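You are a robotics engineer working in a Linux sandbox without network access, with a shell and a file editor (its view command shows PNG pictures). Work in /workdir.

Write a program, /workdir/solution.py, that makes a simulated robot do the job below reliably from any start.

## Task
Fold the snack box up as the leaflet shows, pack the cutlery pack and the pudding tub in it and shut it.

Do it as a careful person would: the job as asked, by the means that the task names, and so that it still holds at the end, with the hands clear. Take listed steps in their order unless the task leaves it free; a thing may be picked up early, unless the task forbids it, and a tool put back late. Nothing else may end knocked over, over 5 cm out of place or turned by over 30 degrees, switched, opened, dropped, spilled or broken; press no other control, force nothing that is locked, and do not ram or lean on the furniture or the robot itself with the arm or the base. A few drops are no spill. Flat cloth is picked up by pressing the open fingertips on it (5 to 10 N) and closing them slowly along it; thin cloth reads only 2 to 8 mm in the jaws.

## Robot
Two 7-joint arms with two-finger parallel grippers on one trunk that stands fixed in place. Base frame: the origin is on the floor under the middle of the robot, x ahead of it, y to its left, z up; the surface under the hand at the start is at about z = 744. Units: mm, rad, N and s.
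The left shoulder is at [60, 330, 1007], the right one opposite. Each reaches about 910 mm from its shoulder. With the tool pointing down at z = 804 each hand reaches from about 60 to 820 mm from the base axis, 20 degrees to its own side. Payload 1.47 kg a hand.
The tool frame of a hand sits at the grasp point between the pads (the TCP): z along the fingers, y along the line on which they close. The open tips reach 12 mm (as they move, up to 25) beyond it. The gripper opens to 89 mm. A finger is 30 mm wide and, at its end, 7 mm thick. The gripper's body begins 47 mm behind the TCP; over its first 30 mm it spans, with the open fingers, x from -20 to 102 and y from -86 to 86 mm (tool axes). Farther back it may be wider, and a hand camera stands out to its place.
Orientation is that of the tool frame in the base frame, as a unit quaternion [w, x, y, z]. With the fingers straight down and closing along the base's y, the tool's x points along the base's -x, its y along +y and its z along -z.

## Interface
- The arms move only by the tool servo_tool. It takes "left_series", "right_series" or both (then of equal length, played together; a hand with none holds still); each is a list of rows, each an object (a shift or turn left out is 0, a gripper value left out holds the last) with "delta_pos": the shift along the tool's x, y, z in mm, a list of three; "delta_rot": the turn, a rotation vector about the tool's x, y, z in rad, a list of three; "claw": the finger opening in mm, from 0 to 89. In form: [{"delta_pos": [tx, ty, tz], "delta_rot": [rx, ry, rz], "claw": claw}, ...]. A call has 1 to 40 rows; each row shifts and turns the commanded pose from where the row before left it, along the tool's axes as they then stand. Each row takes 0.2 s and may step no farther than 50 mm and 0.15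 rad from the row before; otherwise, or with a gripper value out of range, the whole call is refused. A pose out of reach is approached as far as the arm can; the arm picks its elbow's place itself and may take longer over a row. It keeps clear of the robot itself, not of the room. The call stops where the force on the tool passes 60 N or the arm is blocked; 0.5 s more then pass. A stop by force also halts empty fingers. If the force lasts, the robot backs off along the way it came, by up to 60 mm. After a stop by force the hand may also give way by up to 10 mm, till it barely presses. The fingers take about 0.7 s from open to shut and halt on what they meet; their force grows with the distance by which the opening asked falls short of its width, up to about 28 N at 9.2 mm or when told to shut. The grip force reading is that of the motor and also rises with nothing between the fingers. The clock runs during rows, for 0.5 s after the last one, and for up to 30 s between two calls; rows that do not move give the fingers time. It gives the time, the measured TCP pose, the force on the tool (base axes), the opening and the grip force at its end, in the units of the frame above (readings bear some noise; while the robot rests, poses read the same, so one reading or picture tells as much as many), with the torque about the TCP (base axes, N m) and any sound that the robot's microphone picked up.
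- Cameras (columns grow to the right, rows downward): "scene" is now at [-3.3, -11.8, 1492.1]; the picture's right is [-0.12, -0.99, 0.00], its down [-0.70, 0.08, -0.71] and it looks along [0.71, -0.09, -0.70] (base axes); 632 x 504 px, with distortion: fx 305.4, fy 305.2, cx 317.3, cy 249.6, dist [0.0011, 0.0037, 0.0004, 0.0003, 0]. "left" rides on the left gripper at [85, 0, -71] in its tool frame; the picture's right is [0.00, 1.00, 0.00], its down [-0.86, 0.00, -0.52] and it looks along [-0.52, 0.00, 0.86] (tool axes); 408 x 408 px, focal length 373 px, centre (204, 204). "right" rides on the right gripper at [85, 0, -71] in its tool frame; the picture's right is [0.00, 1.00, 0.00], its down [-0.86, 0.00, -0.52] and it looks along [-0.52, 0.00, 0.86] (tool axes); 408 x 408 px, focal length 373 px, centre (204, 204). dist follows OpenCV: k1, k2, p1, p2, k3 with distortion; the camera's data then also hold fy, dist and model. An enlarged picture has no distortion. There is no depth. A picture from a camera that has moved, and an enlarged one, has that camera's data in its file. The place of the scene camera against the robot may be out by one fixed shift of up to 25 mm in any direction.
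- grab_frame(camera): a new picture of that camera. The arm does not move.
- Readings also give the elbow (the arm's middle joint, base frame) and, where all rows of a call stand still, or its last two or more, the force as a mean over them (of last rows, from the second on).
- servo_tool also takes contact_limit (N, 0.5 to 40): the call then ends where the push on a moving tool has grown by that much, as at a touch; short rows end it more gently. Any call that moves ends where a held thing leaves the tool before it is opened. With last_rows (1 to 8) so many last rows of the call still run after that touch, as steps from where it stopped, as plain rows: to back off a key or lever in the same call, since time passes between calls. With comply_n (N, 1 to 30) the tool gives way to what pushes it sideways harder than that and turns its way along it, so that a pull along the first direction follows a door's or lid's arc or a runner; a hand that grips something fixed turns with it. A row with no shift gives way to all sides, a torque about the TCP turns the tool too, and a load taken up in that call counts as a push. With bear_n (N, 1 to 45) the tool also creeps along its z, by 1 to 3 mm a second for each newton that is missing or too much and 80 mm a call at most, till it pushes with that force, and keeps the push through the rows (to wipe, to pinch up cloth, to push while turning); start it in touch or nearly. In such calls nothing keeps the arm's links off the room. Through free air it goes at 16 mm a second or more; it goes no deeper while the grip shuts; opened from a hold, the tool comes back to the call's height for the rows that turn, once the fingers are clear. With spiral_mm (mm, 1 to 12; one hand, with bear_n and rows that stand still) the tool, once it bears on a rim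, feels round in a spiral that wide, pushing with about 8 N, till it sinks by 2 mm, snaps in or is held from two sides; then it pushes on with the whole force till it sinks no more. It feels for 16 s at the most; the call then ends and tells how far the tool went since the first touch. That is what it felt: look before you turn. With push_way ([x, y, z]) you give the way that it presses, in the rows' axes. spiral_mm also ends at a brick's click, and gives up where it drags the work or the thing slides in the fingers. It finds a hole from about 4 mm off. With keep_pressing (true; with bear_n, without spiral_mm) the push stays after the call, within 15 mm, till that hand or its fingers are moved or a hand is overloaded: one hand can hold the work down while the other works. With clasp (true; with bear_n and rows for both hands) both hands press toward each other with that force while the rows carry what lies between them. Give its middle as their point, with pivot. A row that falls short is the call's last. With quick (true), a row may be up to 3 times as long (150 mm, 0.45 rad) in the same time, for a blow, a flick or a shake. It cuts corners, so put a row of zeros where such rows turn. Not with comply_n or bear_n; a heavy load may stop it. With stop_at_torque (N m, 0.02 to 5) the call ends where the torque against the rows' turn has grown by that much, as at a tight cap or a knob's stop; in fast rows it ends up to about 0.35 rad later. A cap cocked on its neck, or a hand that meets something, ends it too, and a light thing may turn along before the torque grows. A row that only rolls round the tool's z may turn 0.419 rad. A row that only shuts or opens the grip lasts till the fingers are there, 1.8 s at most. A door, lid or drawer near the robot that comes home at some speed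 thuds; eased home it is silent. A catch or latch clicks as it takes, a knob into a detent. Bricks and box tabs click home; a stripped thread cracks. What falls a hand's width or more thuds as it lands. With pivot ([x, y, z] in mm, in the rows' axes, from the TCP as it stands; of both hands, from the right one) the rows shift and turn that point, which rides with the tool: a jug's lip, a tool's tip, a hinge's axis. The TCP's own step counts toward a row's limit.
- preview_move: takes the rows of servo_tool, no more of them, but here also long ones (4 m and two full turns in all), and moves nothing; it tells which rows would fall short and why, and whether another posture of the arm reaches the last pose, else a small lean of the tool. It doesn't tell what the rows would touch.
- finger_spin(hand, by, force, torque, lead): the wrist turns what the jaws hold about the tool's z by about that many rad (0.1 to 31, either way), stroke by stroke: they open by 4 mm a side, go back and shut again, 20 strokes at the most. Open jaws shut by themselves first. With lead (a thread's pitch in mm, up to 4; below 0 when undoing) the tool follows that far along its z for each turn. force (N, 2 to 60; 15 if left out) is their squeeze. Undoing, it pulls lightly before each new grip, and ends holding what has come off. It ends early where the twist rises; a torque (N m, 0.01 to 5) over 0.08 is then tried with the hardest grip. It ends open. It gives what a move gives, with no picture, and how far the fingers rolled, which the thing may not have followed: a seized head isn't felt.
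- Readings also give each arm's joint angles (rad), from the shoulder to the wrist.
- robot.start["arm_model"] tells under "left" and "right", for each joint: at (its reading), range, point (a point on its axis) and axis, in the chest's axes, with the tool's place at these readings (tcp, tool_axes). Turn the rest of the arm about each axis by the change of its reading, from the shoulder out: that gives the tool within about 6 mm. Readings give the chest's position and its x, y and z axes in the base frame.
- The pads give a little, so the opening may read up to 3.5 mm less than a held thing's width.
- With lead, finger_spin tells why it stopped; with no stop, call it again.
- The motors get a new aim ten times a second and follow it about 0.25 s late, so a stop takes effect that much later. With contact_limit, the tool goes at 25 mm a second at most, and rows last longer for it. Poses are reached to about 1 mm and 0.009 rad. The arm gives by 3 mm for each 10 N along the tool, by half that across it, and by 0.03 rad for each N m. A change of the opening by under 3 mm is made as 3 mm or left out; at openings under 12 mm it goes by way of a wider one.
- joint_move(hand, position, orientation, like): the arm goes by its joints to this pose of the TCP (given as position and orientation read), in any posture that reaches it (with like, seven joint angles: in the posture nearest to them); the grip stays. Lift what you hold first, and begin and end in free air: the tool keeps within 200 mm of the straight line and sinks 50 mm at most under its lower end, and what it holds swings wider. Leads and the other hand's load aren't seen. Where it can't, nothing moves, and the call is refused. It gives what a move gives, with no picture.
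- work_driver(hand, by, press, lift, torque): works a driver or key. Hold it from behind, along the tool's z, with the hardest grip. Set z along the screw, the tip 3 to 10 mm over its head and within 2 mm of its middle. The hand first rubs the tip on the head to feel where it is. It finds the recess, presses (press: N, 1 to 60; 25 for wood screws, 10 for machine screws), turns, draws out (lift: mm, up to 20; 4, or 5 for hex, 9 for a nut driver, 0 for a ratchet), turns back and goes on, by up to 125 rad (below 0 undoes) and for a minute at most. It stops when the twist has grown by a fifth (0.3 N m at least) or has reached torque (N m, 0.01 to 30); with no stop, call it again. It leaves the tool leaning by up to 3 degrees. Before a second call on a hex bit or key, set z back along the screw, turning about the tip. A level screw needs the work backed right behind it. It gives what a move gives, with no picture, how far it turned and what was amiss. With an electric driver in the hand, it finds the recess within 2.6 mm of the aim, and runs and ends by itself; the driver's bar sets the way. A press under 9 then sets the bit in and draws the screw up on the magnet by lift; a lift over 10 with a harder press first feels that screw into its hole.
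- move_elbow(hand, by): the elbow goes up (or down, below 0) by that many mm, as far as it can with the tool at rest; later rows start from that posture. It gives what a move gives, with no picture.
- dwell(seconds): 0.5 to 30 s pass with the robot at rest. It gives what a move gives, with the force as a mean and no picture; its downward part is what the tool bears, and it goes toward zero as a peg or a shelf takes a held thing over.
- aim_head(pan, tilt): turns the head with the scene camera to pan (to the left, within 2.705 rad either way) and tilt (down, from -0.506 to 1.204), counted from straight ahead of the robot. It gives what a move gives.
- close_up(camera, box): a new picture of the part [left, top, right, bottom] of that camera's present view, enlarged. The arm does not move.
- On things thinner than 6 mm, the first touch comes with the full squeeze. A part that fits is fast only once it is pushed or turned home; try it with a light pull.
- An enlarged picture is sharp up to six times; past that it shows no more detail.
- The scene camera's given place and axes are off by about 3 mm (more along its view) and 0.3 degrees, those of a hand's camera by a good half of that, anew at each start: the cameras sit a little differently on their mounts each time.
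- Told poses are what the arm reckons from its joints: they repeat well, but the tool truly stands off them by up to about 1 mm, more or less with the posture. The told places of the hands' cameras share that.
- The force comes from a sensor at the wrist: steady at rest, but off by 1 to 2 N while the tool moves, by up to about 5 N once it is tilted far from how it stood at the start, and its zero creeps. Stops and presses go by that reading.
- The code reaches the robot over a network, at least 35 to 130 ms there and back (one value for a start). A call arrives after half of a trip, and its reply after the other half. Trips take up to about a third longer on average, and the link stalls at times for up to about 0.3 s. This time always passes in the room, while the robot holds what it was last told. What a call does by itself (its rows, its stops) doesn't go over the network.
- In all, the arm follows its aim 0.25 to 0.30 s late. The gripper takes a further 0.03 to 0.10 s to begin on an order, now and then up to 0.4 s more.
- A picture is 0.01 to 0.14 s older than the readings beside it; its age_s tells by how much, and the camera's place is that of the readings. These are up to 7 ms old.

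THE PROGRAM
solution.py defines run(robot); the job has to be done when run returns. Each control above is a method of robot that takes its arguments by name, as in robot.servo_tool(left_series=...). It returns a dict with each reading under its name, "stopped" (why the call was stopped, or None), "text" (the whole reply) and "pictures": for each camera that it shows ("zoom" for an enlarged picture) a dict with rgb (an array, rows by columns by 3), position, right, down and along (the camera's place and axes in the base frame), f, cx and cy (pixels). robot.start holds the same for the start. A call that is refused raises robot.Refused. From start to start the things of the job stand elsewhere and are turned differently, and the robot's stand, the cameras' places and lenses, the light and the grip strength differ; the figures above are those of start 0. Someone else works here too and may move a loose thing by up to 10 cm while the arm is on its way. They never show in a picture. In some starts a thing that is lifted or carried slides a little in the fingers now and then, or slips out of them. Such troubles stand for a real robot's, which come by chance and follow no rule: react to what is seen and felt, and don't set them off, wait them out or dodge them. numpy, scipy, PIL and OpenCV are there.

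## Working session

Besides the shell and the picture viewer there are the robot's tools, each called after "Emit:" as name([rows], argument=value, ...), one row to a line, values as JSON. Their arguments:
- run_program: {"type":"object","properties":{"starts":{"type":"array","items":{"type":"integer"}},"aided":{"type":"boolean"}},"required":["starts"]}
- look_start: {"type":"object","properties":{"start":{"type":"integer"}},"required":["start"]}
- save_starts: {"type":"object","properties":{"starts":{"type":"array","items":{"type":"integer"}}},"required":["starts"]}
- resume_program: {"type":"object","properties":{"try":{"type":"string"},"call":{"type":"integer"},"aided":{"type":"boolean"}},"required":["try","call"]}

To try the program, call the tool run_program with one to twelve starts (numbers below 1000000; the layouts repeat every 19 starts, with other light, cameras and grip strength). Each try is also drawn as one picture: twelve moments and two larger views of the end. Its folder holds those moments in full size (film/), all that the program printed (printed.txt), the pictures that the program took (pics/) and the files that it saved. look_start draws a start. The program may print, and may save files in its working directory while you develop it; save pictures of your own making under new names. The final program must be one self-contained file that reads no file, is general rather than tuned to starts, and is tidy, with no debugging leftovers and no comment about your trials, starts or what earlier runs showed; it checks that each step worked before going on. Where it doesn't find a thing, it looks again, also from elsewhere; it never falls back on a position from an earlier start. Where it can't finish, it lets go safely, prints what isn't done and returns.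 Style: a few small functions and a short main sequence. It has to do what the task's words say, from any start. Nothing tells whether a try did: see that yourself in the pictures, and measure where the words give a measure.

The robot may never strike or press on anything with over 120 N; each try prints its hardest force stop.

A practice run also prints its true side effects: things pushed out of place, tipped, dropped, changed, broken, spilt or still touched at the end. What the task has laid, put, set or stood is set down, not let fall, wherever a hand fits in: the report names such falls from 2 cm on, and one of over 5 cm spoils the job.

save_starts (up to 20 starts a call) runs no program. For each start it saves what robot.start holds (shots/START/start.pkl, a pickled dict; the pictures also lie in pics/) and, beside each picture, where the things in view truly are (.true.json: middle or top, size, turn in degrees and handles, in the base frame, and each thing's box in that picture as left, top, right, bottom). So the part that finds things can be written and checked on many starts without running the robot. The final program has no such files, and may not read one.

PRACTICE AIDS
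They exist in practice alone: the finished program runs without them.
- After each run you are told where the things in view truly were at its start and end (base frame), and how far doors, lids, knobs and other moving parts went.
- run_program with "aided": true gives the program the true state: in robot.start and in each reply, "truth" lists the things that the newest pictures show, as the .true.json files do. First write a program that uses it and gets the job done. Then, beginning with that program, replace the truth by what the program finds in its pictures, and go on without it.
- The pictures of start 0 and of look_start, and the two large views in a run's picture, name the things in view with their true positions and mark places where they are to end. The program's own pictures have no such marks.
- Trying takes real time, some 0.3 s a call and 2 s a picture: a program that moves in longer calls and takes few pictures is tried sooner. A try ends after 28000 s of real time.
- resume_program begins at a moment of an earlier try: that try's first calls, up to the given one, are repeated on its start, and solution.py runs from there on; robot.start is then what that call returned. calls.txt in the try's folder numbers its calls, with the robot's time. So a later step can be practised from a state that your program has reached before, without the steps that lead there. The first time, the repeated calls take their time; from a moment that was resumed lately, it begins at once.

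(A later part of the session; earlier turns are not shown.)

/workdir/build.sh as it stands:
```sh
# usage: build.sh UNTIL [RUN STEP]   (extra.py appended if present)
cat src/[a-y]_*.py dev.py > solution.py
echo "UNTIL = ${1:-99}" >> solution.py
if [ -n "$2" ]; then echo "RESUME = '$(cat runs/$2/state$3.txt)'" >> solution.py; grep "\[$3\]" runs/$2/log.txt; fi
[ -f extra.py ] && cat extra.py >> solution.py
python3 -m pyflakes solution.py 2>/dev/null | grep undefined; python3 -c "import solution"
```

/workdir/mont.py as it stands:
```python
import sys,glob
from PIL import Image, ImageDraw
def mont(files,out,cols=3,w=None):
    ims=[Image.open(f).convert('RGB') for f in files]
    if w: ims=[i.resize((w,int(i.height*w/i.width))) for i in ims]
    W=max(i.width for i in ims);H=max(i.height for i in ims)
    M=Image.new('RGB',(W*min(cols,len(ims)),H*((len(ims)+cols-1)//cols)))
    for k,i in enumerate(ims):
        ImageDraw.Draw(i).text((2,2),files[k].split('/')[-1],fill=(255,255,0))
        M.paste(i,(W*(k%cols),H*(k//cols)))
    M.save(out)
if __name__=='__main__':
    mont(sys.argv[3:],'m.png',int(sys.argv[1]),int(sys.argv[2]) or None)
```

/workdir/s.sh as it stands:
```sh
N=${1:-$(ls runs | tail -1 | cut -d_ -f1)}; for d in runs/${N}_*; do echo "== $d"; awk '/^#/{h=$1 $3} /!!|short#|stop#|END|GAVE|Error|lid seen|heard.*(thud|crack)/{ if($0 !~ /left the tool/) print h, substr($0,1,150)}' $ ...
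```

```bash
cd /workdir; tail -14 runs/095_start5/calls.txt; ls runs/095_start5/film runs/095_start5/pics | tail -40 | tr '\n' ' '
```

```text
335 777.3 s servo_tool
336 778.2 s joint_move
337 778.2 s close_up
338 782.4 s servo_tool
339 783.8 s servo_tool
340 785.0 s servo_tool
341 785.0 s close_up
342 788.5 s servo_tool
343 794.0 s servo_tool
344 804.6 s dwell
345 809.6 s servo_tool
346 810.8 s servo_tool
347 812.2 s servo_tool
348 813.8 s servo_tool
runs/095_start5/film: 00_627s.png 01_627s.png 02_660s.png 03_660s.png 04_698s.png 05_698s.png 06_736s.png 07_736s.png 08_777s.png 09_777s.png 10_814s.png 11_814s.png  runs/095_start5/pics: 323_zoom.json 323_zoom.png 333_zoom.json 333_zoom.png 346_zoom.json 346_zoom.png 348_zoom.json 348_zoom.png 350_zoom.json 350_zoom.png 352_zoom.json 352_zoom.png 354_zoom.json 354_zoom.png 356_zoom.json 356_zoom.png 369_zoom.json 369_zoom.png 380_zoom.json 380_zoom.png 389_zoom.json 389_zoom.png 393_zoom.json 393_zoom.png 
```

View /workdir/runs/095_start5/film.png

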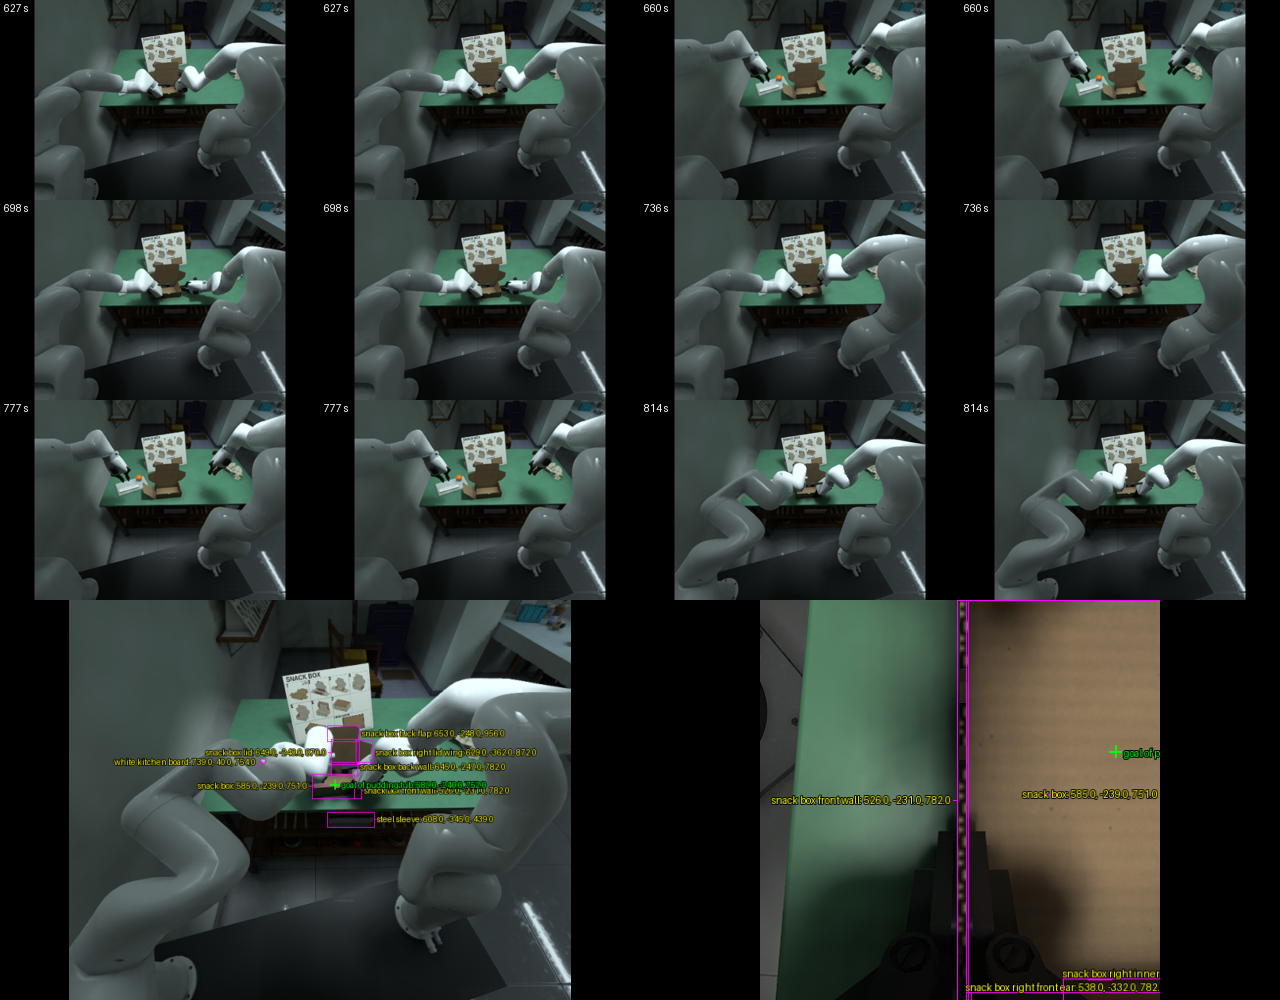

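```bash
cd /workdir; rm extra.py; sh build.sh
```

```text
(no output)
```

Emit:
run_program(starts=[12,13,14,15,16,17,18], aided=true)

```text
start 12: the program ran to its end; ended at 800 s after 324 calls; force stops 0; side effects: none; picture: runs/096_start12/film.png
truly, at the start (base frame, mm): snack box middle [617.0, -158.0, 746.0], turned -179.0 degrees; cutlery pack middle [749.0, 197.0, 762.0], turned -130.0 degrees; snack box inside top [617.0, -162.0, 747.0], turned -179.0 degrees; pudding tub middle [736.0, 60.0, 771.0], turned 142.0 degrees; snack box right inner wall middle [419.0, -161.0, 746.0], turned to -0.0 degrees (shut 90.0, open 0.0); snack box right wall top middle [451.0, -160.0, 746.0], turned to -0.0 degrees (shut 90.0, open 0.0); snack box right outer wall middle [485.0, -160.0, 746.0], turned to -0.0 degrees (shut 90.0, open 0.0); snack box right back ear middle [493.0, -248.0, 746.0], turned to 0.0 degrees (shut 90.0, open 0.0); snack box right lid wing middle [503.0, -339.0, 746.0], turned to 0.0 degrees (shut 90.0, open 0.0); snack box right front ear middle [491.0, -72.0, 746.0], turned to -0.0 degrees (shut 90.0, open 0.0); snack box back wall middle [618.0, -248.0, 746.0], turned to -0.0 degrees (shut 90.0, open 0.0); snack box lid middle [619.0, -336.0, 746.0], turned to 0.0 degrees (shut 90.0, open 0.0); snack box front wall middle [616.0, -69.0, 746.0], turned to 0.0 degrees (shut 90.0, open 0.0); snack box tuck flap middle [620.0, -421.0, 746.0], turned to -0.0 degrees (shut 90.0, open 0.0); snack box left back ear middle [742.0, -245.0, 746.0], turned to 0.0 degrees (shut 90.0, open 0.0)
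truly, at the end (base frame, mm): snack box middle [540.0, -190.0, 746.0], turned -100.0 degrees; cutlery pack middle [749.0, 197.0, 762.0], turned -130.0 degrees; snack box inside top [544.0, -191.0, 747.0], turned -100.0 degrees; pudding tub middle [736.0, 60.0, 771.0], turned 142.0 degrees; snack box left inner wall middle [569.0, -21.0, 813.0], turned to 1.2 degrees (shut 90.0, open 0.0); snack box right lid wing middle [578.0, -314.0, 867.0], turned to 11.8 degrees (shut 90.0, open 0.0); snack box left lid wing middle [622.0, -87.0, 867.0], turned to 0.6 degrees (shut 90.0, open 0.0); snack box right wall top middle [516.0, -327.0, 797.0], turned to 44.6 degrees (shut 90.0, open 0.0); snack box left wall top middle [565.0, -44.0, 790.0], turned to 1.2 degrees (shut 90.0, open 0.0); snack box right inner wall middle [521.0, -297.0, 806.0], turned to 72.1 degrees (shut 90.0, open 0.0); snack box right outer wall middle [519.0, -308.0, 771.0], turned to 51.6 degrees (shut 90.0, open 0.0); snack box left outer wall middle [561.0, -68.0, 768.0], turned to 42.8 degrees (shut 90.0, open 0.0); snack box right front ear middle [489.0, -279.0, 778.0], turned to 95.3 degrees (shut 90.0, open 0.0); white kitchen board middle [759.0, 144.0, 749.0], turned 142.0 degrees; snack box tuck flap middle [605.0, -201.0, 951.0], turned to 0.3 degrees (shut 90.0, open 0.0); snack box lid middle [602.0, -201.0, 866.0], turned to 1.2 degrees (shut 90.0, open 0.0)
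truly, parts that move: snack box right inner wall turns from 90 (shut) to 0 (open) degrees: -0 at the start, -0 to 123.6 on the way, 72.1 at the end; snack box right wall top turns from 90 (shut) to 0 (open) degrees: -0 at the start, -0 to 93.6 on the way, 44.6 at the end; snack box right outer wall turns from 90 (shut) to 0 (open) degrees: -0 at the start, -0 to 90.9 on the way, 51.6 at the end; snack box right back ear turns from 90 (shut) to 0 (open) degrees: 0 at the start, -17.7 to 149 on the way, 87.1 at the end; snack box right lid wing turns from 90 (shut) to 0 (open) degrees: 0 at the start, 0 to 18.2 on the way, 11.8 at the end; snack box right front ear turns from 90 (shut) to 0 (open) degrees: -0 at the start, -7.9 to 163.6 on the way, 95.3 at the end; snack box back wall turns from 90 (shut) to 0 (open) degrees: -0 at the start, -0 to 93.1 on the way, 87.2 at the end; snack box lid turns from 90 (shut) to 0 (open) degrees: 0 at the start, -4.6 to 10 on the way, 1.2 at the end
Trying to lock the right wall: the tabs did not click.
Trying to lock the right wall: the tabs did not click.
Trying to lock the right wall: the tabs did not click.

start 13: the program ran to its end; ended at 989 s after 432 calls; force stops 1, the hardest at 60 N; side effects: none; picture: runs/096_start13/film.png
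truly, at the start (base frame, mm): snack box middle [571.0, -302.0, 734.0], turned -168.0 degrees; cutlery pack middle [478.0, 179.0, 750.0], turned -108.0 degrees; snack box inside top [572.0, -306.0, 735.0], turned -168.0 degrees; pudding tub middle [518.0, 48.0, 759.0], turned 164.0 degrees; white kitchen board middle [507.0, 134.0, 737.0], turned 164.0 degrees; snack box right inner wall middle [377.0, -342.0, 734.0], turned to -0.0 degrees (shut 90.0, open 0.0); snack box right wall top middle [409.0, -335.0, 734.0], turned to -0.0 degrees (shut 90.0, open 0.0); snack box right front ear middle [432.0, -241.0, 734.0], turned to -0.0 degrees (shut 90.0, open 0.0); snack box right outer wall middle [442.0, -329.0, 734.0], turned to -0.0 degrees (shut 90.0, open 0.0); snack box right back ear middle [467.0, -413.0, 734.0], turned to 0.0 degrees (shut 90.0, open 0.0); snack box front wall middle [553.0, -215.0, 734.0], turned to 0.0 degrees (shut 90.0, open 0.0); snack box right lid wing middle [494.0, -501.0, 734.0], turned to 0.0 degrees (shut 90.0, open 0.0); snack box back wall middle [589.0, -390.0, 734.0], turned to -0.0 degrees (shut 90.0, open 0.0)
truly, at the end (base frame, mm): snack box middle [512.0, -279.0, 734.0], turned -97.0 degrees; cutlery pack middle [551.0, -282.0, 744.0], turned -97.0 degrees; pudding tub middle [506.0, -277.0, 753.0], turned -172.0 degrees; white kitchen board middle [507.0, 134.0, 737.0], turned 164.0 degrees; snack box right wall top middle [500.0, -377.0, 797.0], turned to 88.6 degrees (shut 90.0, open 0.0); snack box left wall top middle [524.0, -181.0, 797.0], turned to 88.3 degrees (shut 90.0, open 0.0); snack box right outer wall middle [500.0, -379.0, 766.0], turned to 89.6 degrees (shut 90.0, open 0.0); snack box left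 outer wall middle [524.0, -179.0, 766.0], turned to 89.6 degrees (shut 90.0, open 0.0); snack box right inner wall middle [500.0, -374.0, 766.0], turned to 90.8 degrees (shut 90.0, open 0.0); snack box right lid wing middle [500.0, -369.0, 771.0], turned to 94.9 degrees (shut 90.0, open 0.0); snack box left lid wing middle [522.0, -189.0, 771.0], turned to 95.1 degrees (shut 90.0, open 0.0); snack box lid middle [512.0, -279.0, 794.0], turned to 91.0 degrees (shut 90.0, open 0.0); snack box front wall middle [454.0, -272.0, 765.0], turned to 89.4 degrees (shut 90.0, open 0.0); snack box tuck flap middle [456.0, -272.0, 764.0], turned to 88.6 degrees (shut 90.0, open 0.0); snack box back wall middle [569.0, -286.0, 766.0], turned to 91.0 degrees (shut 90.0, open 0.0); yellow teacloth middle [693.0, -860.0, 759.0], its own corners [[700.0, -829.0, 734.0], [784.0, -909.0, 734.0], [727.0, -805.0, 734.0], [578.0, -864.0, 734.0]], 17% lying open
truly, parts that move: snack box right inner wall turns from 90 (shut) to 0 (open) degrees: -0 at the start, -0 to 106 on the way, 90.8 at the end; snack box right wall top turns from 90 (shut) to 0 (open) degrees: -0 at the start, -0 to 102.5 on the way, 88.6 at the end; snack box right front ear turns from 90 (shut) to 0 (open) degrees: -0 at the start, -20.5 to 158.9 on the way, 89.5 at the end; snack box right outer wall turns from 90 (shut) to 0 (open) degrees: -0 at the start, -0 to 90.6 on the way, 89.6 at the end; snack box right back ear turns from 90 (shut) to 0 (open) degrees: 0 at the start, -17.9 to 151.1 on the way, 89.5 at the end; snack box front wall turns from 90 (shut) to 0 (open) degrees: 0 at the start, -0.1 to 146.6 on the way, 89.4 at the end; snack box right lid wing turns from 90 (shut) to 0 (open) degrees: 0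 at the start, 0 to 161.4 on the way, 94.9 at the end; snack box back wall turns from 90 (shut) to 0 (open) degrees: -0 at the start, -0 to 93.5 on the way, 91 at the end
Trying to lock the right wall: stopped in row 1 (right hand): the force on the tool passed its limit at 60 N (the readings are from after the stop); the commanded pose is now the measured one.

start 14: the program ran to its end; ended at 704 s after 272 calls; force stops 0; side effects: none; picture: runs/096_start14/film.png
truly, at the start (base frame, mm): snack box middle [593.0, -206.0, 749.0], turned -66.0 degrees; cutlery pack middle [722.0, 286.0, 764.0], turned 115.0 degrees; snack box inside top [597.0, -204.0, 750.0], turned -66.0 degrees; pudding tub middle [603.0, 354.0, 774.0], turned 27.0 degrees; snack box left front ear middle [462.0, -128.0, 749.0], turned to -0.0 degrees (shut 90.0, open 0.0); snack box front wall middle [511.0, -242.0, 749.0], turned to 0.0 degrees (shut 90.0, open 0.0); snack box left inner wall middle [512.0, -25.0, 749.0], turned to 0.0 degrees (shut 90.0, open 0.0); snack box left wall top middle [525.0, -55.0, 749.0], turned to 0.0 degrees (shut 90.0, open 0.0); snack box left outer wall middle [539.0, -85.0, 749.0], turned to -0.0 degrees (shut 90.0, open 0.0); snack box right front ear middle [564.0, -355.0, 749.0], turned to -0.0 degrees (shut 90.0, open 0.0); white kitchen board middle [671.0, 299.0, 752.0], turned 27.0 degrees; snack box left back ear middle [622.0, -56.0, 749.0], turned to 0.0 degrees (shut 90.0, open 0.0); snack box back wall middle [675.0, -169.0, 749.0], turned to -0.0 degrees (shut 90.0, open 0.0); snack box right outer wall middle [647.0, -326.0, 749.0], turned to -0.0 degrees (shut 90.0, open 0.0); snack box left lid wing middle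 [709.0, -26.0, 749.0], turned to 0.0 degrees (shut 90.0, open 0.0); snack box right wall top middle [661.0, -356.0, 749.0], turned to -0.0 degrees (shut 90.0, open 0.0)
truly, at the end (base frame, mm): snack box middle [554.0, -161.0, 749.0], turned -101.0 degrees; cutlery pack middle [722.0, 286.0, 764.0], turned 115.0 degrees; snack box inside top [558.0, -162.0, 750.0], turned -101.0 degrees; pudding tub middle [603.0, 354.0, 774.0], turned 27.0 degrees; snack box left inner wall middle [585.0, 8.0, 815.0], turned to 1.2 degrees (shut 90.0, open 0.0); snack box right lid wing middle [590.0, -284.0, 870.0], turned to 17.5 degrees (shut 90.0, open 0.0); snack box right inner wall middle [532.0, -278.0, 827.0], turned to 58.0 degrees (shut 90.0, open 0.0); snack box left lid wing middle [639.0, -59.0, 870.0], turned to 0.5 degrees (shut 90.0, open 0.0); snack box right wall top middle [528.0, -297.0, 801.0], turned to 18.0 degrees (shut 90.0, open 0.0); snack box left wall top middle [581.0, -15.0, 792.0], turned to 1.2 degrees (shut 90.0, open 0.0); snack box right outer wall middle [532.0, -278.0, 774.0], turned to 53.7 degrees (shut 90.0, open 0.0); snack box left outer wall middle [576.0, -39.0, 770.0], turned to 42.3 degrees (shut 90.0, open 0.0); snack box right front ear middle [501.0, -252.0, 781.0], turned to 86.8 degrees (shut 90.0, open 0.0); snack box left front ear middle [537.0, -60.0, 780.0], turned to 95.8 degrees (shut 90.0, open 0.0); snack box right back ear middle [570.0, -264.0, 781.0], turned to 89.0 degrees (shut 90.0, open 0.0); snack box left back ear middle [606.0, -71.0, 781.0], turned to 91.3 degrees (shut 90.0, open 0.0)
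truly, parts that move: snack box left front ear turns from 90 (shut) to 0 (open) degrees: -0 at the start, -9.5 to 161.2 on the way, 95.8 at the end; snack box front wall turns from 90 (shut) to 0 (open) degrees: 0 at the start, 0 to 142.6 on the way, 85.2 at the end; snack box left inner wall turns from 90 (shut) to 0 (open) degrees: 0 at the start, -0.3 to 5.9 on the way, 1.2 at the end; snack box left wall top turns from 90 (shut) to 0 (open) degrees: 0 at the start, -0.5 to 6.5 on the way, 1.2 at the end; snack box left outer wall turns from 90 (shut) to 0 (open) degrees: -0 at the start, -0.3 to 79.6 on the way, 42.3 at the end; snack box right front ear turns from 90 (shut) to 0 (open) degrees: -0 at the start, -9.5 to 154.5 on the way, 86.8 at the end; snack box left back ear turns from 90 (shut) to 0 (open) degrees: 0 at the start, -20.4 to 154.8 on the way, 91.3 at the end; snack box back wall turns from 90 (shut) to 0 (open) degrees: -0 at the start, -0 to 96.3 on the way, 85 at the end
Trying to lock the right wall: the inner wall is caught.
Trying to lock the right wall: the inner wall is caught.
Trying to lock the right wall: the inner wall is caught.

start 15: the program ran to its end; ended at 370 s after 170 calls; force stops 0; side effects: none; picture: runs/096_start15/film.png
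truly, at the start (base frame, mm): snack box middle [568.0, -64.0, 751.0], turned -82.0 degrees; cutlery pack middle [631.0, 383.0, 766.0], turned -27.0 degrees; snack box inside top [572.0, -63.0, 752.0], turned -82.0 degrees; pudding tub middle [767.0, 402.0, 776.0], turned -115.0 degrees; snack box front wall middle [479.0, -76.0, 751.0], turned to 0.0 degrees (shut 90.0, open 0.0); snack box left front ear middle [464.0, 48.0, 751.0], turned to -0.0 degrees (shut 90.0, open 0.0); white kitchen board middle [679.0, 405.0, 754.0], turned -115.0 degrees; snack box right front ear middle [497.0, -199.0, 751.0], turned to -0.0 degrees (shut 90.0, open 0.0); snack box left outer wall middle [550.0, 67.0, 751.0], turned to -0.0 degrees (shut 90.0, open 0.0); snack box left wall top middle [545.0, 100.0, 751.0], turned to 0.0 degrees (shut 90.0, open 0.0); snack box left inner wall middle [541.0, 133.0, 751.0], turned to 0.0 degrees (shut 90.0, open 0.0); snack box right outer wall middle [586.0, -194.0, 751.0], turned to 0.0 degrees (shut 90.0, open 0.0); snack box back wall middle [656.0, -51.0, 751.0], turned to -0.0 degrees (shut 90.0, open 0.0); snack box right wall top middle [590.0, -227.0, 751.0], turned to 0.0 degrees (shut 90.0, open 0.0); snack box left back ear middle [638.0, 72.0, 751.0], turned to 0.0 degrees (shut 90.0, open 0.0); snack box right inner wall middle [595.0, -260.0, 751.0], turned to 0.0 degrees (shut 90.0, open 0.0)
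truly, at the end (base frame, mm): snack box middle [624.0, -178.0, 751.0], turned -104.0 degrees; cutlery pack middle [631.0, 383.0, 766.0], turned -27.0 degrees; snack box inside top [627.0, -179.0, 752.0], turned -104.0 degrees; pudding tub middle [767.0, 402.0, 776.0], turned -115.0 degrees; snack box left lid wing middle [734.0, -87.0, 869.0], turned to 0.6 degrees (shut 90.0, open 0.0); snack box left back ear middle [720.0, -75.0, 779.0], turned to -6.0 degrees (shut 90.0, open 0.0); snack box left inner wall middle [672.0, 14.0, 751.0], turned to 0.1 degrees (shut 90.0, open 0.0); snack box left wall top middle [664.0, -18.0, 751.0], turned to -0.1 degrees (shut 90.0, open 0.0); snack box right inner wall middle [575.0, -370.0, 753.0], turned to 0.8 degrees (shut 90.0, open 0.0); snack box left outer wall middle [656.0, -50.0, 751.0], turned to 0.0 degrees (shut 90.0, open 0.0); snack box left front ear middle [591.0, -42.0, 779.0], turned to -4.7 degrees (shut 90.0, open 0.0); snack box tuck flap middle [722.0, -203.0, 951.0], turned to 0.4 degrees (shut 90.0, open 0.0); snack box right wall top middle [583.0, -339.0, 751.0], turned to 0.8 degrees (shut 90.0, open 0.0); snack box lid middle [705.0, -199.0, 867.0], turned to 0.3 degrees (shut 90.0, open 0.0); snack box right lid wing middle [676.0, -311.0, 869.0], turned to 1.3 degrees (shut 90.0, open 0.0); snack box right front ear middle [528.0, -282.0, 779.0], turned to -6.9 degrees (shut 90.0, open 0.0)
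truly, parts that move: snack box front wall turns from 90 (shut) to 0 (open) degrees: 0 at the start, 0 to 145.9 on the way, 80.1 at the end; snack box left front ear turns from 90 (shut) to 0 (open) degrees: -0 at the start, -18.3 to -0 on the way, -4.7 at the end; snack box right front ear turns from 90 (shut) to 0 (open) degrees: -0 at the start, -18.3 to -0 on the way, -6.9 at the end; snack box left outer wall turns from 90 (shut) to 0 (open) degrees: -0 at the start, -0 to 0.8 on the way, 0 at the end; snack box left wall top turns from 90 (shut) to 0 (open) degrees: 0 at the start, -0.5 to 0 on the way, -0.1 at the end; snack box left inner wall turns from 90 (shut) to 0 (open) degrees: 0 at the start, -0.4 to 0.1 on the way, 0.1 at the end; snack box right outer wall turns from 90 (shut) to 0 (open) degrees: 0 at the start, 0 to 7.3 on the way, 0.6 at the end; snack box back wall turns from 90 (shut) to 0 (open) degrees: -0 at the start, -0 to 93.6 on the way, 77.5 at the end
Trying to turn the left ears in: the left hand fell short.
Trying to turn the left ears in: the left hand fell short.
Trying to turn the left ears in: the left hand fell short.

start 16: the program ran to its end; ended at 915 s after 392 calls; force stops 0; side effects: none; picture: runs/096_start16/film.png
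truly, at the start (base frame, mm): snack box middle [620.0, -347.0, 744.0], turned -43.0 degrees; cutlery pack middle [705.0, 94.0, 760.0], turned -96.0 degrees; snack box inside top [623.0, -344.0, 745.0], turned -43.0 degrees; pudding tub middle [771.0, -26.0, 769.0], turned 176.0 degrees; snack box left front ear middle [469.0, -327.0, 744.0], turned to -0.0 degrees (shut 90.0, open 0.0); snack box left outer wall middle [523.0, -258.0, 744.0], turned to -0.0 degrees (shut 90.0, open 0.0); snack box left wall top middle [498.0, -235.0, 744.0], turned to -0.0 degrees (shut 90.0, open 0.0); snack box left inner wall middle [474.0, -213.0, 744.0], turned to -0.0 degrees (shut 90.0, open 0.0); snack box front wall middle [559.0, -413.0, 744.0], turned to 0.0 degrees (shut 90.0, open 0.0); snack box left back ear middle [588.0, -198.0, 744.0], turned to 0.0 degrees (shut 90.0, open 0.0); snack box back wall middle [681.0, -281.0, 744.0], turned to -0.0 degrees (shut 90.0, open 0.0); snack box right front ear middle [652.0, -496.0, 744.0], turned to -0.0 degrees (shut 90.0, open 0.0); snack box left lid wing middle [656.0, -137.0, 744.0], turned to 0.0 degrees (shut 90.0, open 0.0); snack box right outer wall middle [717.0, -437.0, 744.0], turned to -0.0 degrees (shut 90.0, open 0.0); snack box lid middle [740.0, -216.0, 744.0], turned to 0.0 degrees (shut 90.0, open 0.0); snack box right wall top middle [741.0, -459.0, 744.0], turned to -0.0 degrees (shut 90.0, open 0.0)
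truly, at the end (base frame, mm): pudding tub middle [575.0, -235.0, 763.0], turned -167.0 degrees; snack box right wall top middle [567.0, -335.0, 806.0], turned to 88.3 degrees (shut 90.0, open 0.0); snack box left wall top middle [596.0, -140.0, 806.0], turned to 88.4 degrees (shut 90.0, open 0.0); white kitchen board middle [742.0, 56.0, 747.0], turned 176.0 degrees; snack box right outer wall middle [567.0, -338.0, 775.0], turned to 89.6 degrees (shut 90.0, open 0.0); snack box left outer wall middle [597.0, -138.0, 775.0], turned to 89.6 degrees (shut 90.0, open 0.0); snack box right inner wall middle [568.0, -332.0, 776.0], turned to 91.0 degrees (shut 90.0, open 0.0); snack box right lid wing middle [568.0, -327.0, 781.0], turned to 95.4 degrees (shut 90.0, open 0.0); snack box left lid wing middle [594.0, -148.0, 781.0], turned to 95.0 degrees (shut 90.0, open 0.0); snack box lid middle [582.0, -238.0, 804.0], turned to 90.9 degrees (shut 90.0, open 0.0); snack box front wall middle [524.0, -229.0, 775.0], turned to 89.3 degrees (shut 90.0, open 0.0); snack box tuck flap middle [525.0, -229.0, 774.0], turned to 88.7 degrees (shut 90.0, open 0.0); snack box back wall middle [639.0, -246.0, 775.0], turned to 91.1 degrees (shut 90.0, open 0.0)
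truly, parts that move: snack box left front ear turns from 90 (shut) to 0 (open) degrees: -0 at the start, -5.1 to 159.4 on the way, 89.6 at the end; snack box left outer wall turns from 90 (shut) to 0 (open) degrees: -0 at the start, -0.1 to 90.5 on the way, 89.6 at the end; snack box left wall top turns from 90 (shut) to 0 (open) degrees: -0 at the start, -0.6 to 103.4 on the way, 88.4 at the end; snack box left inner wall turns from 90 (shut) to 0 (open) degrees: -0 at the start, -0.4 to 106.6 on the way, 91 at the end; snack box front wall turns from 90 (shut) to 0 (open) degrees: 0 at the start, 0 to 140.3 on the way, 89.3 at the end; snack box left back ear turns from 90 (shut) to 0 (open) degrees: 0 at the start, -12.4 to 154.8 on the way, 89.5 at the end; snack box back wall turns from 90 (shut) to 0 (open) degrees: -0 at the start, -0 to 92.9 on the way, 91.1 at the end; snack box right front ear turns from 90 (shut) to 0 (open) degrees: -0 at the start, -5.1 to 159.7 on the way, 89.5 at the end

start 17: the program ran to its end; ended at 731 s after 347 calls; force stops 0; side effects: none; picture: runs/096_start17/film.png
truly, at the start (base frame, mm): snack box middle [595.0, -288.0, 747.0], turned -127.0 degrees; cutlery pack middle [758.0, 41.0, 762.0], turned 59.0 degrees; snack box inside top [598.0, -291.0, 748.0], turned -127.0 degrees; pudding tub middle [747.0, 178.0, 772.0], turned -29.0 degrees; snack box right front ear middle [450.0, -335.0, 747.0], turned to -0.0 degrees (shut 90.0, open 0.0); snack box right outer wall middle [516.0, -394.0, 747.0], turned to -0.0 degrees (shut 90.0, open 0.0); snack box right wall top middle [496.0, -421.0, 747.0], turned to 0.0 degrees (shut 90.0, open 0.0); snack box right inner wall middle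 [476.0, -447.0, 747.0], turned to 0.0 degrees (shut 90.0, open 0.0); snack box front wall middle [523.0, -235.0, 747.0], turned to 0.0 degrees (shut 90.0, open 0.0); snack box right back ear middle [591.0, -440.0, 747.0], turned to 0.0 degrees (shut 90.0, open 0.0); snack box back wall middle [666.0, -342.0, 747.0], turned to -0.0 degrees (shut 90.0, open 0.0); snack box left front ear middle [598.0, -136.0, 747.0], turned to -0.0 degrees (shut 90.0, open 0.0); snack box right lid wing middle [669.0, -488.0, 747.0], turned to 0.0 degrees (shut 90.0, open 0.0); snack box left outer wall middle [673.0, -182.0, 747.0], turned to -0.0 degrees (shut 90.0, open 0.0)
truly, at the end (base frame, mm): snack box middle [556.0, -264.0, 747.0], turned -100.0 degrees; cutlery pack middle [760.0, 42.0, 762.0], turned 59.0 degrees; snack box inside top [560.0, -265.0, 748.0], turned -100.0 degrees; pudding tub middle [753.0, 172.0, 772.0], turned -25.0 degrees; snack box left lid wing middle [633.0, -160.0, 868.0], turned to 0.5 degrees (shut 90.0, open 0.0); snack box right lid wing middle [594.0, -388.0, 868.0], turned to 0.7 degrees (shut 90.0, open 0.0); snack box left wall top middle [573.0, -167.0, 809.0], turned to 88.4 degrees (shut 90.0, open 0.0); snack box right wall top middle [540.0, -361.0, 809.0], turned to 89.2 degrees (shut 90.0, open 0.0); snack box left outer wall middle [573.0, -164.0, 778.0], turned to 89.6 degrees (shut 90.0, open 0.0); snack box right outer wall middle [539.0, -364.0, 778.0], turned to 89.6 degrees (shut 90.0, open 0.0); snack box right inner wall middle [540.0, -359.0, 778.0], turned to 90.1 degrees (shut 90.0, open 0.0); white kitchen board middle [748.0, 86.0, 750.0], turned -26.0 degrees; snack box tuck flap middle [612.0, -274.0, 951.0],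 turned to 0.1 degrees (shut 90.0, open 0.0); snack box lid middle [614.0, -274.0, 866.0], turned to 2.1 degrees (shut 90.0, open 0.0); snack box front wall middle [498.0, -254.0, 777.0], turned to 88.8 degrees (shut 90.0, open 0.0); snack box back wall middle [614.0, -274.0, 778.0], turned to 89.1 degrees (shut 90.0, open 0.0)
truly, parts that move: snack box right front ear turns from 90 (shut) to 0 (open) degrees: -0 at the start, -12.5 to 158 on the way, 89.5 at the end; snack box right outer wall turns from 90 (shut) to 0 (open) degrees: -0 at the start, -0 to 90.4 on the way, 89.6 at the end; snack box right wall top turns from 90 (shut) to 0 (open) degrees: 0 at the start, 0 to 103.6 on the way, 89.2 at the end; snack box right inner wall turns from 90 (shut) to 0 (open) degrees: 0 at the start, 0 to 105.9 on the way, 90.1 at the end; snack box front wall turns from 90 (shut) to 0 (open) degrees: 0 at the start, 0 to 144.1 on the way, 88.8 at the end; snack box right back ear turns from 90 (shut) to 0 (open) degrees: 0 at the start, -23.9 to 153 on the way, 89.5 at the end; snack box back wall turns from 90 (shut) to 0 (open) degrees: -0 at the start, -0 to 96.4 on the way, 89.1 at the end; snack box left front ear turns from 90 (shut) to 0 (open) degrees: -0 at the start, -12.5 to 163.2 on the way, 89.5 at the end
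Trying to pack the cutlery pack: a finger landed on the cutlery pack.
Trying to pack the cutlery pack: a finger landed on the cutlery pack.
Trying to pack the cutlery pack: the cutlery pack is not in the jaws.

start 18: the program ran to its end; ended at 995 s after 461 calls; force stops 0; side effects: none; picture: runs/096_start18/film.png
truly, at the start (base frame, mm): snack box middle [558.0, -193.0, 742.0], turned -101.0 degrees; cutlery pack middle [705.0, 44.0, 759.0], turned -7.0 degrees; snack box inside top [562.0, -194.0, 743.0], turned -101.0 degrees; pudding tub middle [826.0, 109.0, 768.0], turned -95.0 degrees; snack box right front ear middle [448.0, -298.0, 742.0], turned to -0.0 degrees (shut 90.0, open 0.0); snack box front wall middle [470.0, -176.0, 742.0], turned to -0.0 degrees (shut 90.0, open 0.0); snack box right outer wall middle [533.0, -322.0, 742.0], turned to 0.0 degrees (shut 90.0, open 0.0); snack box right wall top middle [527.0, -355.0, 742.0], turned to -0.0 degrees (shut 90.0, open 0.0); snack box right inner wall middle [520.0, -387.0, 742.0], turned to -0.0 degrees (shut 90.0, open 0.0); snack box left front ear middle [495.0, -54.0, 742.0], turned to 0.0 degrees (shut 90.0, open 0.0); snack box right back ear middle [621.0, -332.0, 742.0], turned to 0.0 degrees (shut 90.0, open 0.0); snack box back wall middle [646.0, -210.0, 742.0], turned to 0.0 degrees (shut 90.0, open 0.0); snack box left inner wall middle [595.0, 2.0, 742.0], turned to -0.1 degrees (shut 90.0, open 0.0); snack box left outer wall middle [583.0, -63.0, 742.0], turned to 0.1 degrees (shut 90.0, open 0.0); snack box left wall top middle [589.0, -31.0, 742.0], turned to -0.2 degrees (shut 90.0, open 0.0); snack box left back ear middle [668.0, -87.0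, 742.0], turned to 0.0 degrees (shut 90.0, open 0.0)
truly, at the end (base frame, mm): snack box middle [542.0, -232.0, 742.0], turned -96.0 degrees; cutlery pack middle [572.0, -231.0, 751.0], turned -94.0 degrees; pudding tub middle [521.0, -231.0, 761.0], turned -76.0 degrees; snack box left wall top middle [551.0, -134.0, 804.0], turned to 88.7 degrees (shut 90.0, open 0.0); snack box right wall top middle [532.0, -331.0, 804.0], turned to 88.5 degrees (shut 90.0, open 0.0); snack box left outer wall middle [552.0, -132.0, 773.0], turned to 89.6 degrees (shut 90.0, open 0.0); snack box right outer wall middle [532.0, -333.0, 773.0], turned to 89.6 degrees (shut 90.0, open 0.0); snack box left lid wing middle [550.0, -143.0, 779.0], turned to 95.8 degrees (shut 90.0, open 0.0); snack box right inner wall middle [532.0, -328.0, 774.0], turned to 90.8 degrees (shut 90.0, open 0.0); snack box right lid wing middle [532.0, -323.0, 779.0], turned to 94.1 degrees (shut 90.0, open 0.0); white kitchen board middle [743.0, 90.0, 745.0], turned -99.0 degrees; snack box lid middle [542.0, -232.0, 802.0], turned to 91.0 degrees (shut 90.0, open 0.0); snack box front wall middle [483.0, -227.0, 773.0], turned to 89.4 degrees (shut 90.0, open 0.0); snack box tuck flap middle [485.0, -227.0, 772.0], turned to 88.6 degrees (shut 90.0, open 0.0); snack box back wall middle [599.0, -238.0, 773.0], turned to 91.0 degrees (shut 90.0, open 0.0); yellow teacloth middle [711.0, -837.0, 767.0], its own corners [[720.0, -807.0, 742.0], [797.0, -893.0, 742.0], [749.0, -785.0, 742.0], [596.0, -832.0, 742.0]], 17% lying open
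truly, parts that move: snack box right front ear turns from 90 (shut) to 0 (open) degrees: -0 at the start, -0 to 152.3 on the way, 89.5 at the end; snack box front wall turns from 90 (shut) to 0 (open) degrees: -0 at the start, -0 to 130.4 on the way, 89.4 at the end; snack box right outer wall turns from 90 (shut) to 0 (open) degrees: 0 at the start, 0 to 90.4 on the way, 89.6 at the end; snack box right wall top turns from 90 (shut) to 0 (open) degrees: -0 at the start, -0 to 103.7 on the way, 88.5 at the end; snack box right inner wall turns from 90 (shut) to 0 (open) degrees: -0 at the start, -0 to 106.6 on the way, 90.8 at the end; snack box left front ear turns from 90 (shut) to 0 (open) degrees: 0 at the start, 0 to 161.1 on the way, 89.5 at the end; snack box right back ear turns from 90 (shut) to 0 (open) degrees: 0 at the start, -15.3 to 154.6 on the way, 89.5 at the end; snack box back wall turns from 90 (shut) to 0 (open) degrees: 0 at the start, 0 to 94.3 on the way, 91 at the end
Trying to make room for the tub: the cutlery pack is not at the back.
Trying to make room for the tub: the cutlery pack is not at the back.
Trying to pack the pudding tub: the pudding tub slipped out.
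```

```bash
cd /workdir; sh s.sh
```

```text
== runs/096_start12
#183[10] !! the tabs did not click.
#183[10] !! the tabs did not click.
#183[10] !! the tabs did not click.
#183[10] GAVE UP
== runs/096_start13
#197[10]   stop#217 lock_tabs+3 stopped in row 1 (right hand): the force on the tool passed its limit at 60 N (the reading
#197[10] !! stopped in row 1 (right hand): the force on the to
#402[18]   lid seen 90 91.0
#402[18] END #432 t=989
== runs/096_start14
#180[10] !! the inner wall is caught.
#180[10] !! the inner wall is caught.
#180[10] !! the inner wall is caught.
#180[10] GAVE UP
== runs/096_start15
#131[8]   short#137 turn_ears_in+7 [86. 44. 44.] [195.  91.  39.] [ 0.1  1.4  0.8  0.4  0.   1.4 -1.9] [ 351.  271. 1029.] [ 0. -0.  0.] t: 313.2
#131[8] !! the left hand fell short.
#131[8]   short#141 attempt+10 [256.  91.  74.] [226.  90.  57.] [ 0.1  1.3  0.8  0.4  0.   1.4 -1.9] [ 352.  277. 1034.] [ 0. -0.  0.] t: 319.7
#131[8]   short#144 attempt+10 [296. -40. 224.] [225.  87.  76.] [ 0.   1.3  0.8  0.4  0.   1.4 -1.9] [ 351.  279. 1047.] [-0. -0. -0.] t: 325.6
#131[8]   short#150 turn_ears_in+6 [196.  93.  40.] [226.  82.  63.] [ 0.1  1.3  0.8  0.4  0.   1.4 -1.9] [ 351.  276. 1041.] [-0. -0.  0.] t: 335.5
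#131[8] !! the left hand fell short.
#131[8]   short#154 attempt+10 [288.  82.  98.] [244.  80.  73.] [ 0.   1.3  0.8  0.4  0.   1.4 -1.9] [ 351.  283. 1047.] [ 0. -0.  0.] t: 341.5
#131[8]   short#157 attempt+10 [296. -40. 224.] [244.  80.  87.] [ 0.   1.3  0.8  0.4  0.   1.5 -1.9] [ 350.  281. 1051.] [ 0. -1. -0.] t: 347.8
#131[8]   short#163 turn_ears_in+6 [196.  93.  40.] [255.  69.  84.] [ 0.   1.3  0.8  0.4  0.   1.5 -1.9] [ 350.  281. 1052.] [ 0. -0.  0.] t: 358.0
#131[8] !! the left hand fell short.
#131[8]   short#167 attempt+10 [316.  66. 119.] [264.  67.  90.] [-0.   1.2  0.8  0.5  0.   1.4 -1.9] [ 350.  295. 1066.] [-0. -0.  0.] t: 363.3
#131[8]   short#170 attempt+10 [296. -40. 224.] [263.  66. 100.] [ 0.1  1.3  0.8  0.3  0.   1.5 -1.9] [ 349.  272. 1049.] [ 0. -0.  0.] t: 369.7
#131[8] GAVE UP
== runs/096_start16
#362[18]   lid seen 90 90.9
#362[18] END #392 t=914
== runs/096_start17
#285[12] !! a finger landed on the cutlery pack.
#285[12] !! a finger landed on the cutlery pack.
#285[12] !! the cutlery pack is not in the jaws.
#285[12] GAVE UP
== runs/096_start18
#288[13] !! the cutlery pack is not at the back.
#288[13] !! the cutlery pack is not at the back.
#332[14] !! the pudding tub slipped out.
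#431[18]   lid seen 90 91.0
#431[18] END #461 t=995
```

```bash
cd /workdir; for s in 12 13 14 16 17 18; do echo == $s; awk '/\[9\]/{p=1} /\[11\]/{p=0} p' runs/096_start$s/log.txt | grep -v 'held thing' | cut -c1-150 | sed -E 's/ L[a-z]+=[-0-9/]+//g'; done; echo; head -22 runs/096_start15/log.txt | cut -c1-130; awk '/\[13\]/{p=1} /\[15\]/{p=0} p' runs/096_start18/log.txt | cut -c1-100
```

```text
== 12
#160 t=393 [9] turn the right ears in
  box 538 -190 -99.9 err 0.8 0.1 -0.2 z1.4 back=65 Ro=44/43 Rfe=90/98 Rbe=86/87
#183 t=479 [10] lock the right wall
  back 81.2 82.2
  back 89.1 88.7
!! the tabs did not click.
  box 539 -191 -99.8 err 0.8 -0.1 -0.1 z1.4 back=84 Ro=47/51 Rt=55/29 Ri=55/72 Rfe=90/96 Rw=0/9
  back 89.4 88.7
!! the tabs did not click.
  box 540 -190 -99.8 err -0.2 0.2 -0.4 z1.4 back=87 Ro=50/51 Rt=55/48 Ri=55/66 Rw=0/12
  back 89.1 88.6
!! the tabs did not click.
GAVE UP
== 13
#174 t=403 [9] turn the right ears in
  box 509 -280 -98.9 err -1.0 1.2 0.3 z-1.3 back=69 Ro=45/43 Rfe=90/95 Rbe=88
#197 t=488 [10] lock the right wall
  back 90.4 88.7
  stop#217 lock_tabs+3 stopped in row 1 (right hand): the force on the tool passed its limit at 60 N (the reading
!! stopped in row 1 (right hand): the force on the to
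  box 509 -280 -98.2 err -0.0 1.8 0.4 z-1.3 back=87 Ro=89/89 Rt=55/81 Ri=55/90 Rw=0/5
  back 90.2 88.5
  heard#256 lock_tabs+13 CC [5, 0]
  box 510 -280 -97.8 err 0.3 1.5 0.4 z-1.3 back=88 Rw=0/6
== 14
#157 t=380 [9] turn the right ears in
  box 556 -161 -99.8 err -0.8 0.9 0.2 z0.3 back=65 Ro=45/43 Rbe=92/93
#180 t=465 [10] lock the right wall
  back 79.3 79.4
  back 90.9 89.6
!! the inner wall is caught.
  box 554 -160 -99.8 err -1.2 0.9 0.2 z0.3 back=69 Ro=80/51 Rt=0/17 Ri=0/57 Rw=0/54
  back 79.5 78.9
  back 82.7 81.8
  back 89.8 85.8
!! the inner wall is caught.
  box 554 -160 -100.5 err -0.5 1.2 -0.7 z0.3 back=90 Ro=80/52 Rt=0/18 Ri=0/57 Rw=0/14
  back 86.8 82.5
!! the inner wall is caught.
GAVE UP
== 16
#160 t=381 [9] turn the right ears in
  box 574 -236 -95.9 err 1.8 -0.8 -0.5 z2.2 back=67 Ro=45/43 Rfe=90/95 Rbe=91/90
#183 t=464 [10] lock the right wall
  back 84.9 85.2
  back 87.9 87.1
  heard#219 lock_tabs+13 CC [2, 1]
  box 575 -236 -96.3 err 1.9 -1.2 -0.3 z2.2 back=88 Rw=0/7
== 17
#196 t=426 [9] turn the right ears in
  box 557 -265 -99.9 err -0.2 -0.1 -0.2 z-0.5 back=68 Ro=44/43 Rbe=88
#219 t=508 [10] lock the right wall
  back 90.0 88.8
  heard#248 lock_tabs+13 CC [4, 0]
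  box 556 -265 -99.7 err -0.3 -1.2 0.3 z-0.5 back=90
== 18
#173 t=392 [9] turn the right ears in
  box 512 -231 -97.8 err -3.8 -0.2 0.7 z-0.1 back=65 Ro=44/42 Rbe=90/91
#196 t=474 [10] lock the right wall
  back 86.4 85.8
  heard#225 lock_tabs+13 CC [4, 0]
  box 510 -232 -96.9 err -3.2 -0.5 0.8 z-0.1 back=88

#0 t=0 [0] find the blank
#5 t=8 [1] find the table's height
#17 t=36 [2] slide the blank to the table's edge
  box 567 -64 -82.2 err -0.6 -0.2 -0.2 z-0.2
  route to [ 550. -160.  -80.] 26 [70. 70.] 0
  box 550 -154 -80.6 err 0.4 -0.8 -0.2 z-0.2
#47 t=89 [3] raise the front wall
  box 553 -154 -81.7 err 0.2 -1.1 -0.1 z-0.2 front=90/87 Rfe=0/-7 Lfe=0/-7
#62 t=132 [4] slide the blank within easy reach
  box 553 -154 -81.6 err 0.1 -0.8 0.0 z-0.2 Lfe=0/-7
  route to [586. -40. -95.] 33 [ 70. -70.] 0
  box 585 -40 -94.8 err -0.2 -0.5 0.1 z-0.2 Rfe=0/-7 Lfe=0/-7
  box 585 -39 -94.9 err -0.2 -0.4 0.0 z-0.2 Rfe=0/-7 Lfe=0/-7
  bias {'x': 0.1, 'y': 1.0, 'yaw': 0.4, 'z': 16.4}
#87 t=185 [5] break the back crease
  box 585 -40 -94.9 err -0.2 -0.9 0.0 z-0.2 Rfe=0/-7 Lfe=0/-7
  box 585 -39 -95.8 err -7.9 0.3 -0.4 z-27.2 front=84/72 Rfe=0/-7 Lfe=0/-7
#105 t=224 [6] raise the back wall
  stop#118 fold_back_wall+9 stopped in row 4 (left hand): the held thing left the tool; the commanded pose is now the 
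  box 572 -34 -100.8 err 0.3 0.3 -0.2 z-0.2 back=88 Rfe=0/-7 Rbe=0/-6 Lfe=0/-4 Lbe=0/-6
#123 t=280 [7] slide the blank in front of the robot
  route to [ 616. -145. -100.] 31 [ 70. -70.] 0
#288 t=640 [13] make room for the tub
  box 532 -234 -95.4 err -2.5 -0.8 0.8 z-0.1 back=90
  in box [1. 6.] [-0. 10. 10.] 0
!! the cutlery pack is not at the back.
  box 538 -234 -95.7 err -2.8 -0.2 0.9 z-0.1 back=90
  in box [-0. 27.] [-1. 31. 10.] 1
!! the cutlery pack is not at the back.
  box 537 -235 -95.5 err -2.8 -0.7 0.7 z-0.1 back=90
  in box [-1. 32.] [-1. 36. 10.] 0
#332 t=721 [14] pack the pudding tub
  in box None [-374.  256.   26.] -4
  stop#346 carry_in+4 stopped in row 10 (left hand): the held thing left the tool; the commanded pos
  box 537 -235 -95.5 err -2.7 -0.7 0.8 z-0.1 back=90/90
!! the pudding tub slipped out.
  box 537 -235 -95.5 err -2.8 -0.7 0.7 z-0.1 back=90
  in box None [-334.  132.   26.] 6
  box 537 -235 -95.4 err -3.0 -0.7 0.9 z-0.1 back=90/90
  box 546 -236 -96.9 err -2.5 -1.2 0.5 z-0.1 back=90
  in box [ -1. -21.] [ -2. -17.  20.] 19
```

```bash
cd /workdir; ls runs/096_start17/pics | grep -v json | tail -12 | tr '\n' ' '; tail -12 runs/096_start17/log.txt | cut -c1-120; sed -n 23,25p runs/096_start15/log.txt | cut -c1-120; python3 mont.py 2 600 runs/096_start15/film/11* runs/096_start15/film/05* runs/096_start17/film/10* $(ls runs/096_start17/pics/*left.png | tail -3 | head -1); sed -n 286,305p runs/096_start17/calls.txt | tr '\n' ';'
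```

```text
332_zoom.png 337_left.png 349_zoom.png 350_zoom.png 351_zoom.png 354_zoom.png 359_left.png 371_zoom.png 372_zoom.png 373_zoom.png 376_zoom.png 381_left.png   box 556 -265 -99.7 err -0.3 -1.2 0.3 z-0.5 back=90 Lo=44/43 Lfe=90/96
#255 t=579 [11] lock the left wall
  heard#277 lock_tabs+13 CC [0, 3]
  box 557 -266 -99.8 err 1.2 -1.5 -0.1 z-0.5 back=91
#285 t=629 [12] pack the cutlery pack
  in box None [-336.  146.   16.] -21
!! a finger landed on the cutlery pack.
  in box None [-336.  146.   16.] -21
!! a finger landed on the cutlery pack.
  in box None [-336.  147.   16.] -21
!! the cutlery pack is not in the jaws.
GAVE UP
  box 616 -146 -100.1 err 0.5 0.4 0.2 z-0.2 back=86 Rfe=0/-7 Rbe=0/-6 Lfe=0/-4
#131 t=298 [8] turn the left ears in
  short#137 turn_ears_in+7 [86. 44. 44.] [195.  91.  39.] [ 0.1  1.4  0.8  0.4  0.   1.4 -1.9] [ 351.  271. 1029.] [ 0. 
286 629.6 s close_up;287 631.2 s joint_move;288 633.2 s joint_move;289 633.3 s close_up;290 634.1 s joint_move;291 637.4 s servo_tool;292 638.4 s joint_move;293 642.2 s servo_tool;294 642.3 s grab_frame;295 644.6 s servo_tool;296 646.9 s servo_tool;297 647.9 s servo_tool;298 649.9 s servo_tool;299 650.9 s servo_tool;300 652.9 s servo_tool;301 655.8 s servo_tool;302 657.4 s joint_move;303 661.6 s servo_tool;304 662.6 s joint_move;305 662.6 s close_up;
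```

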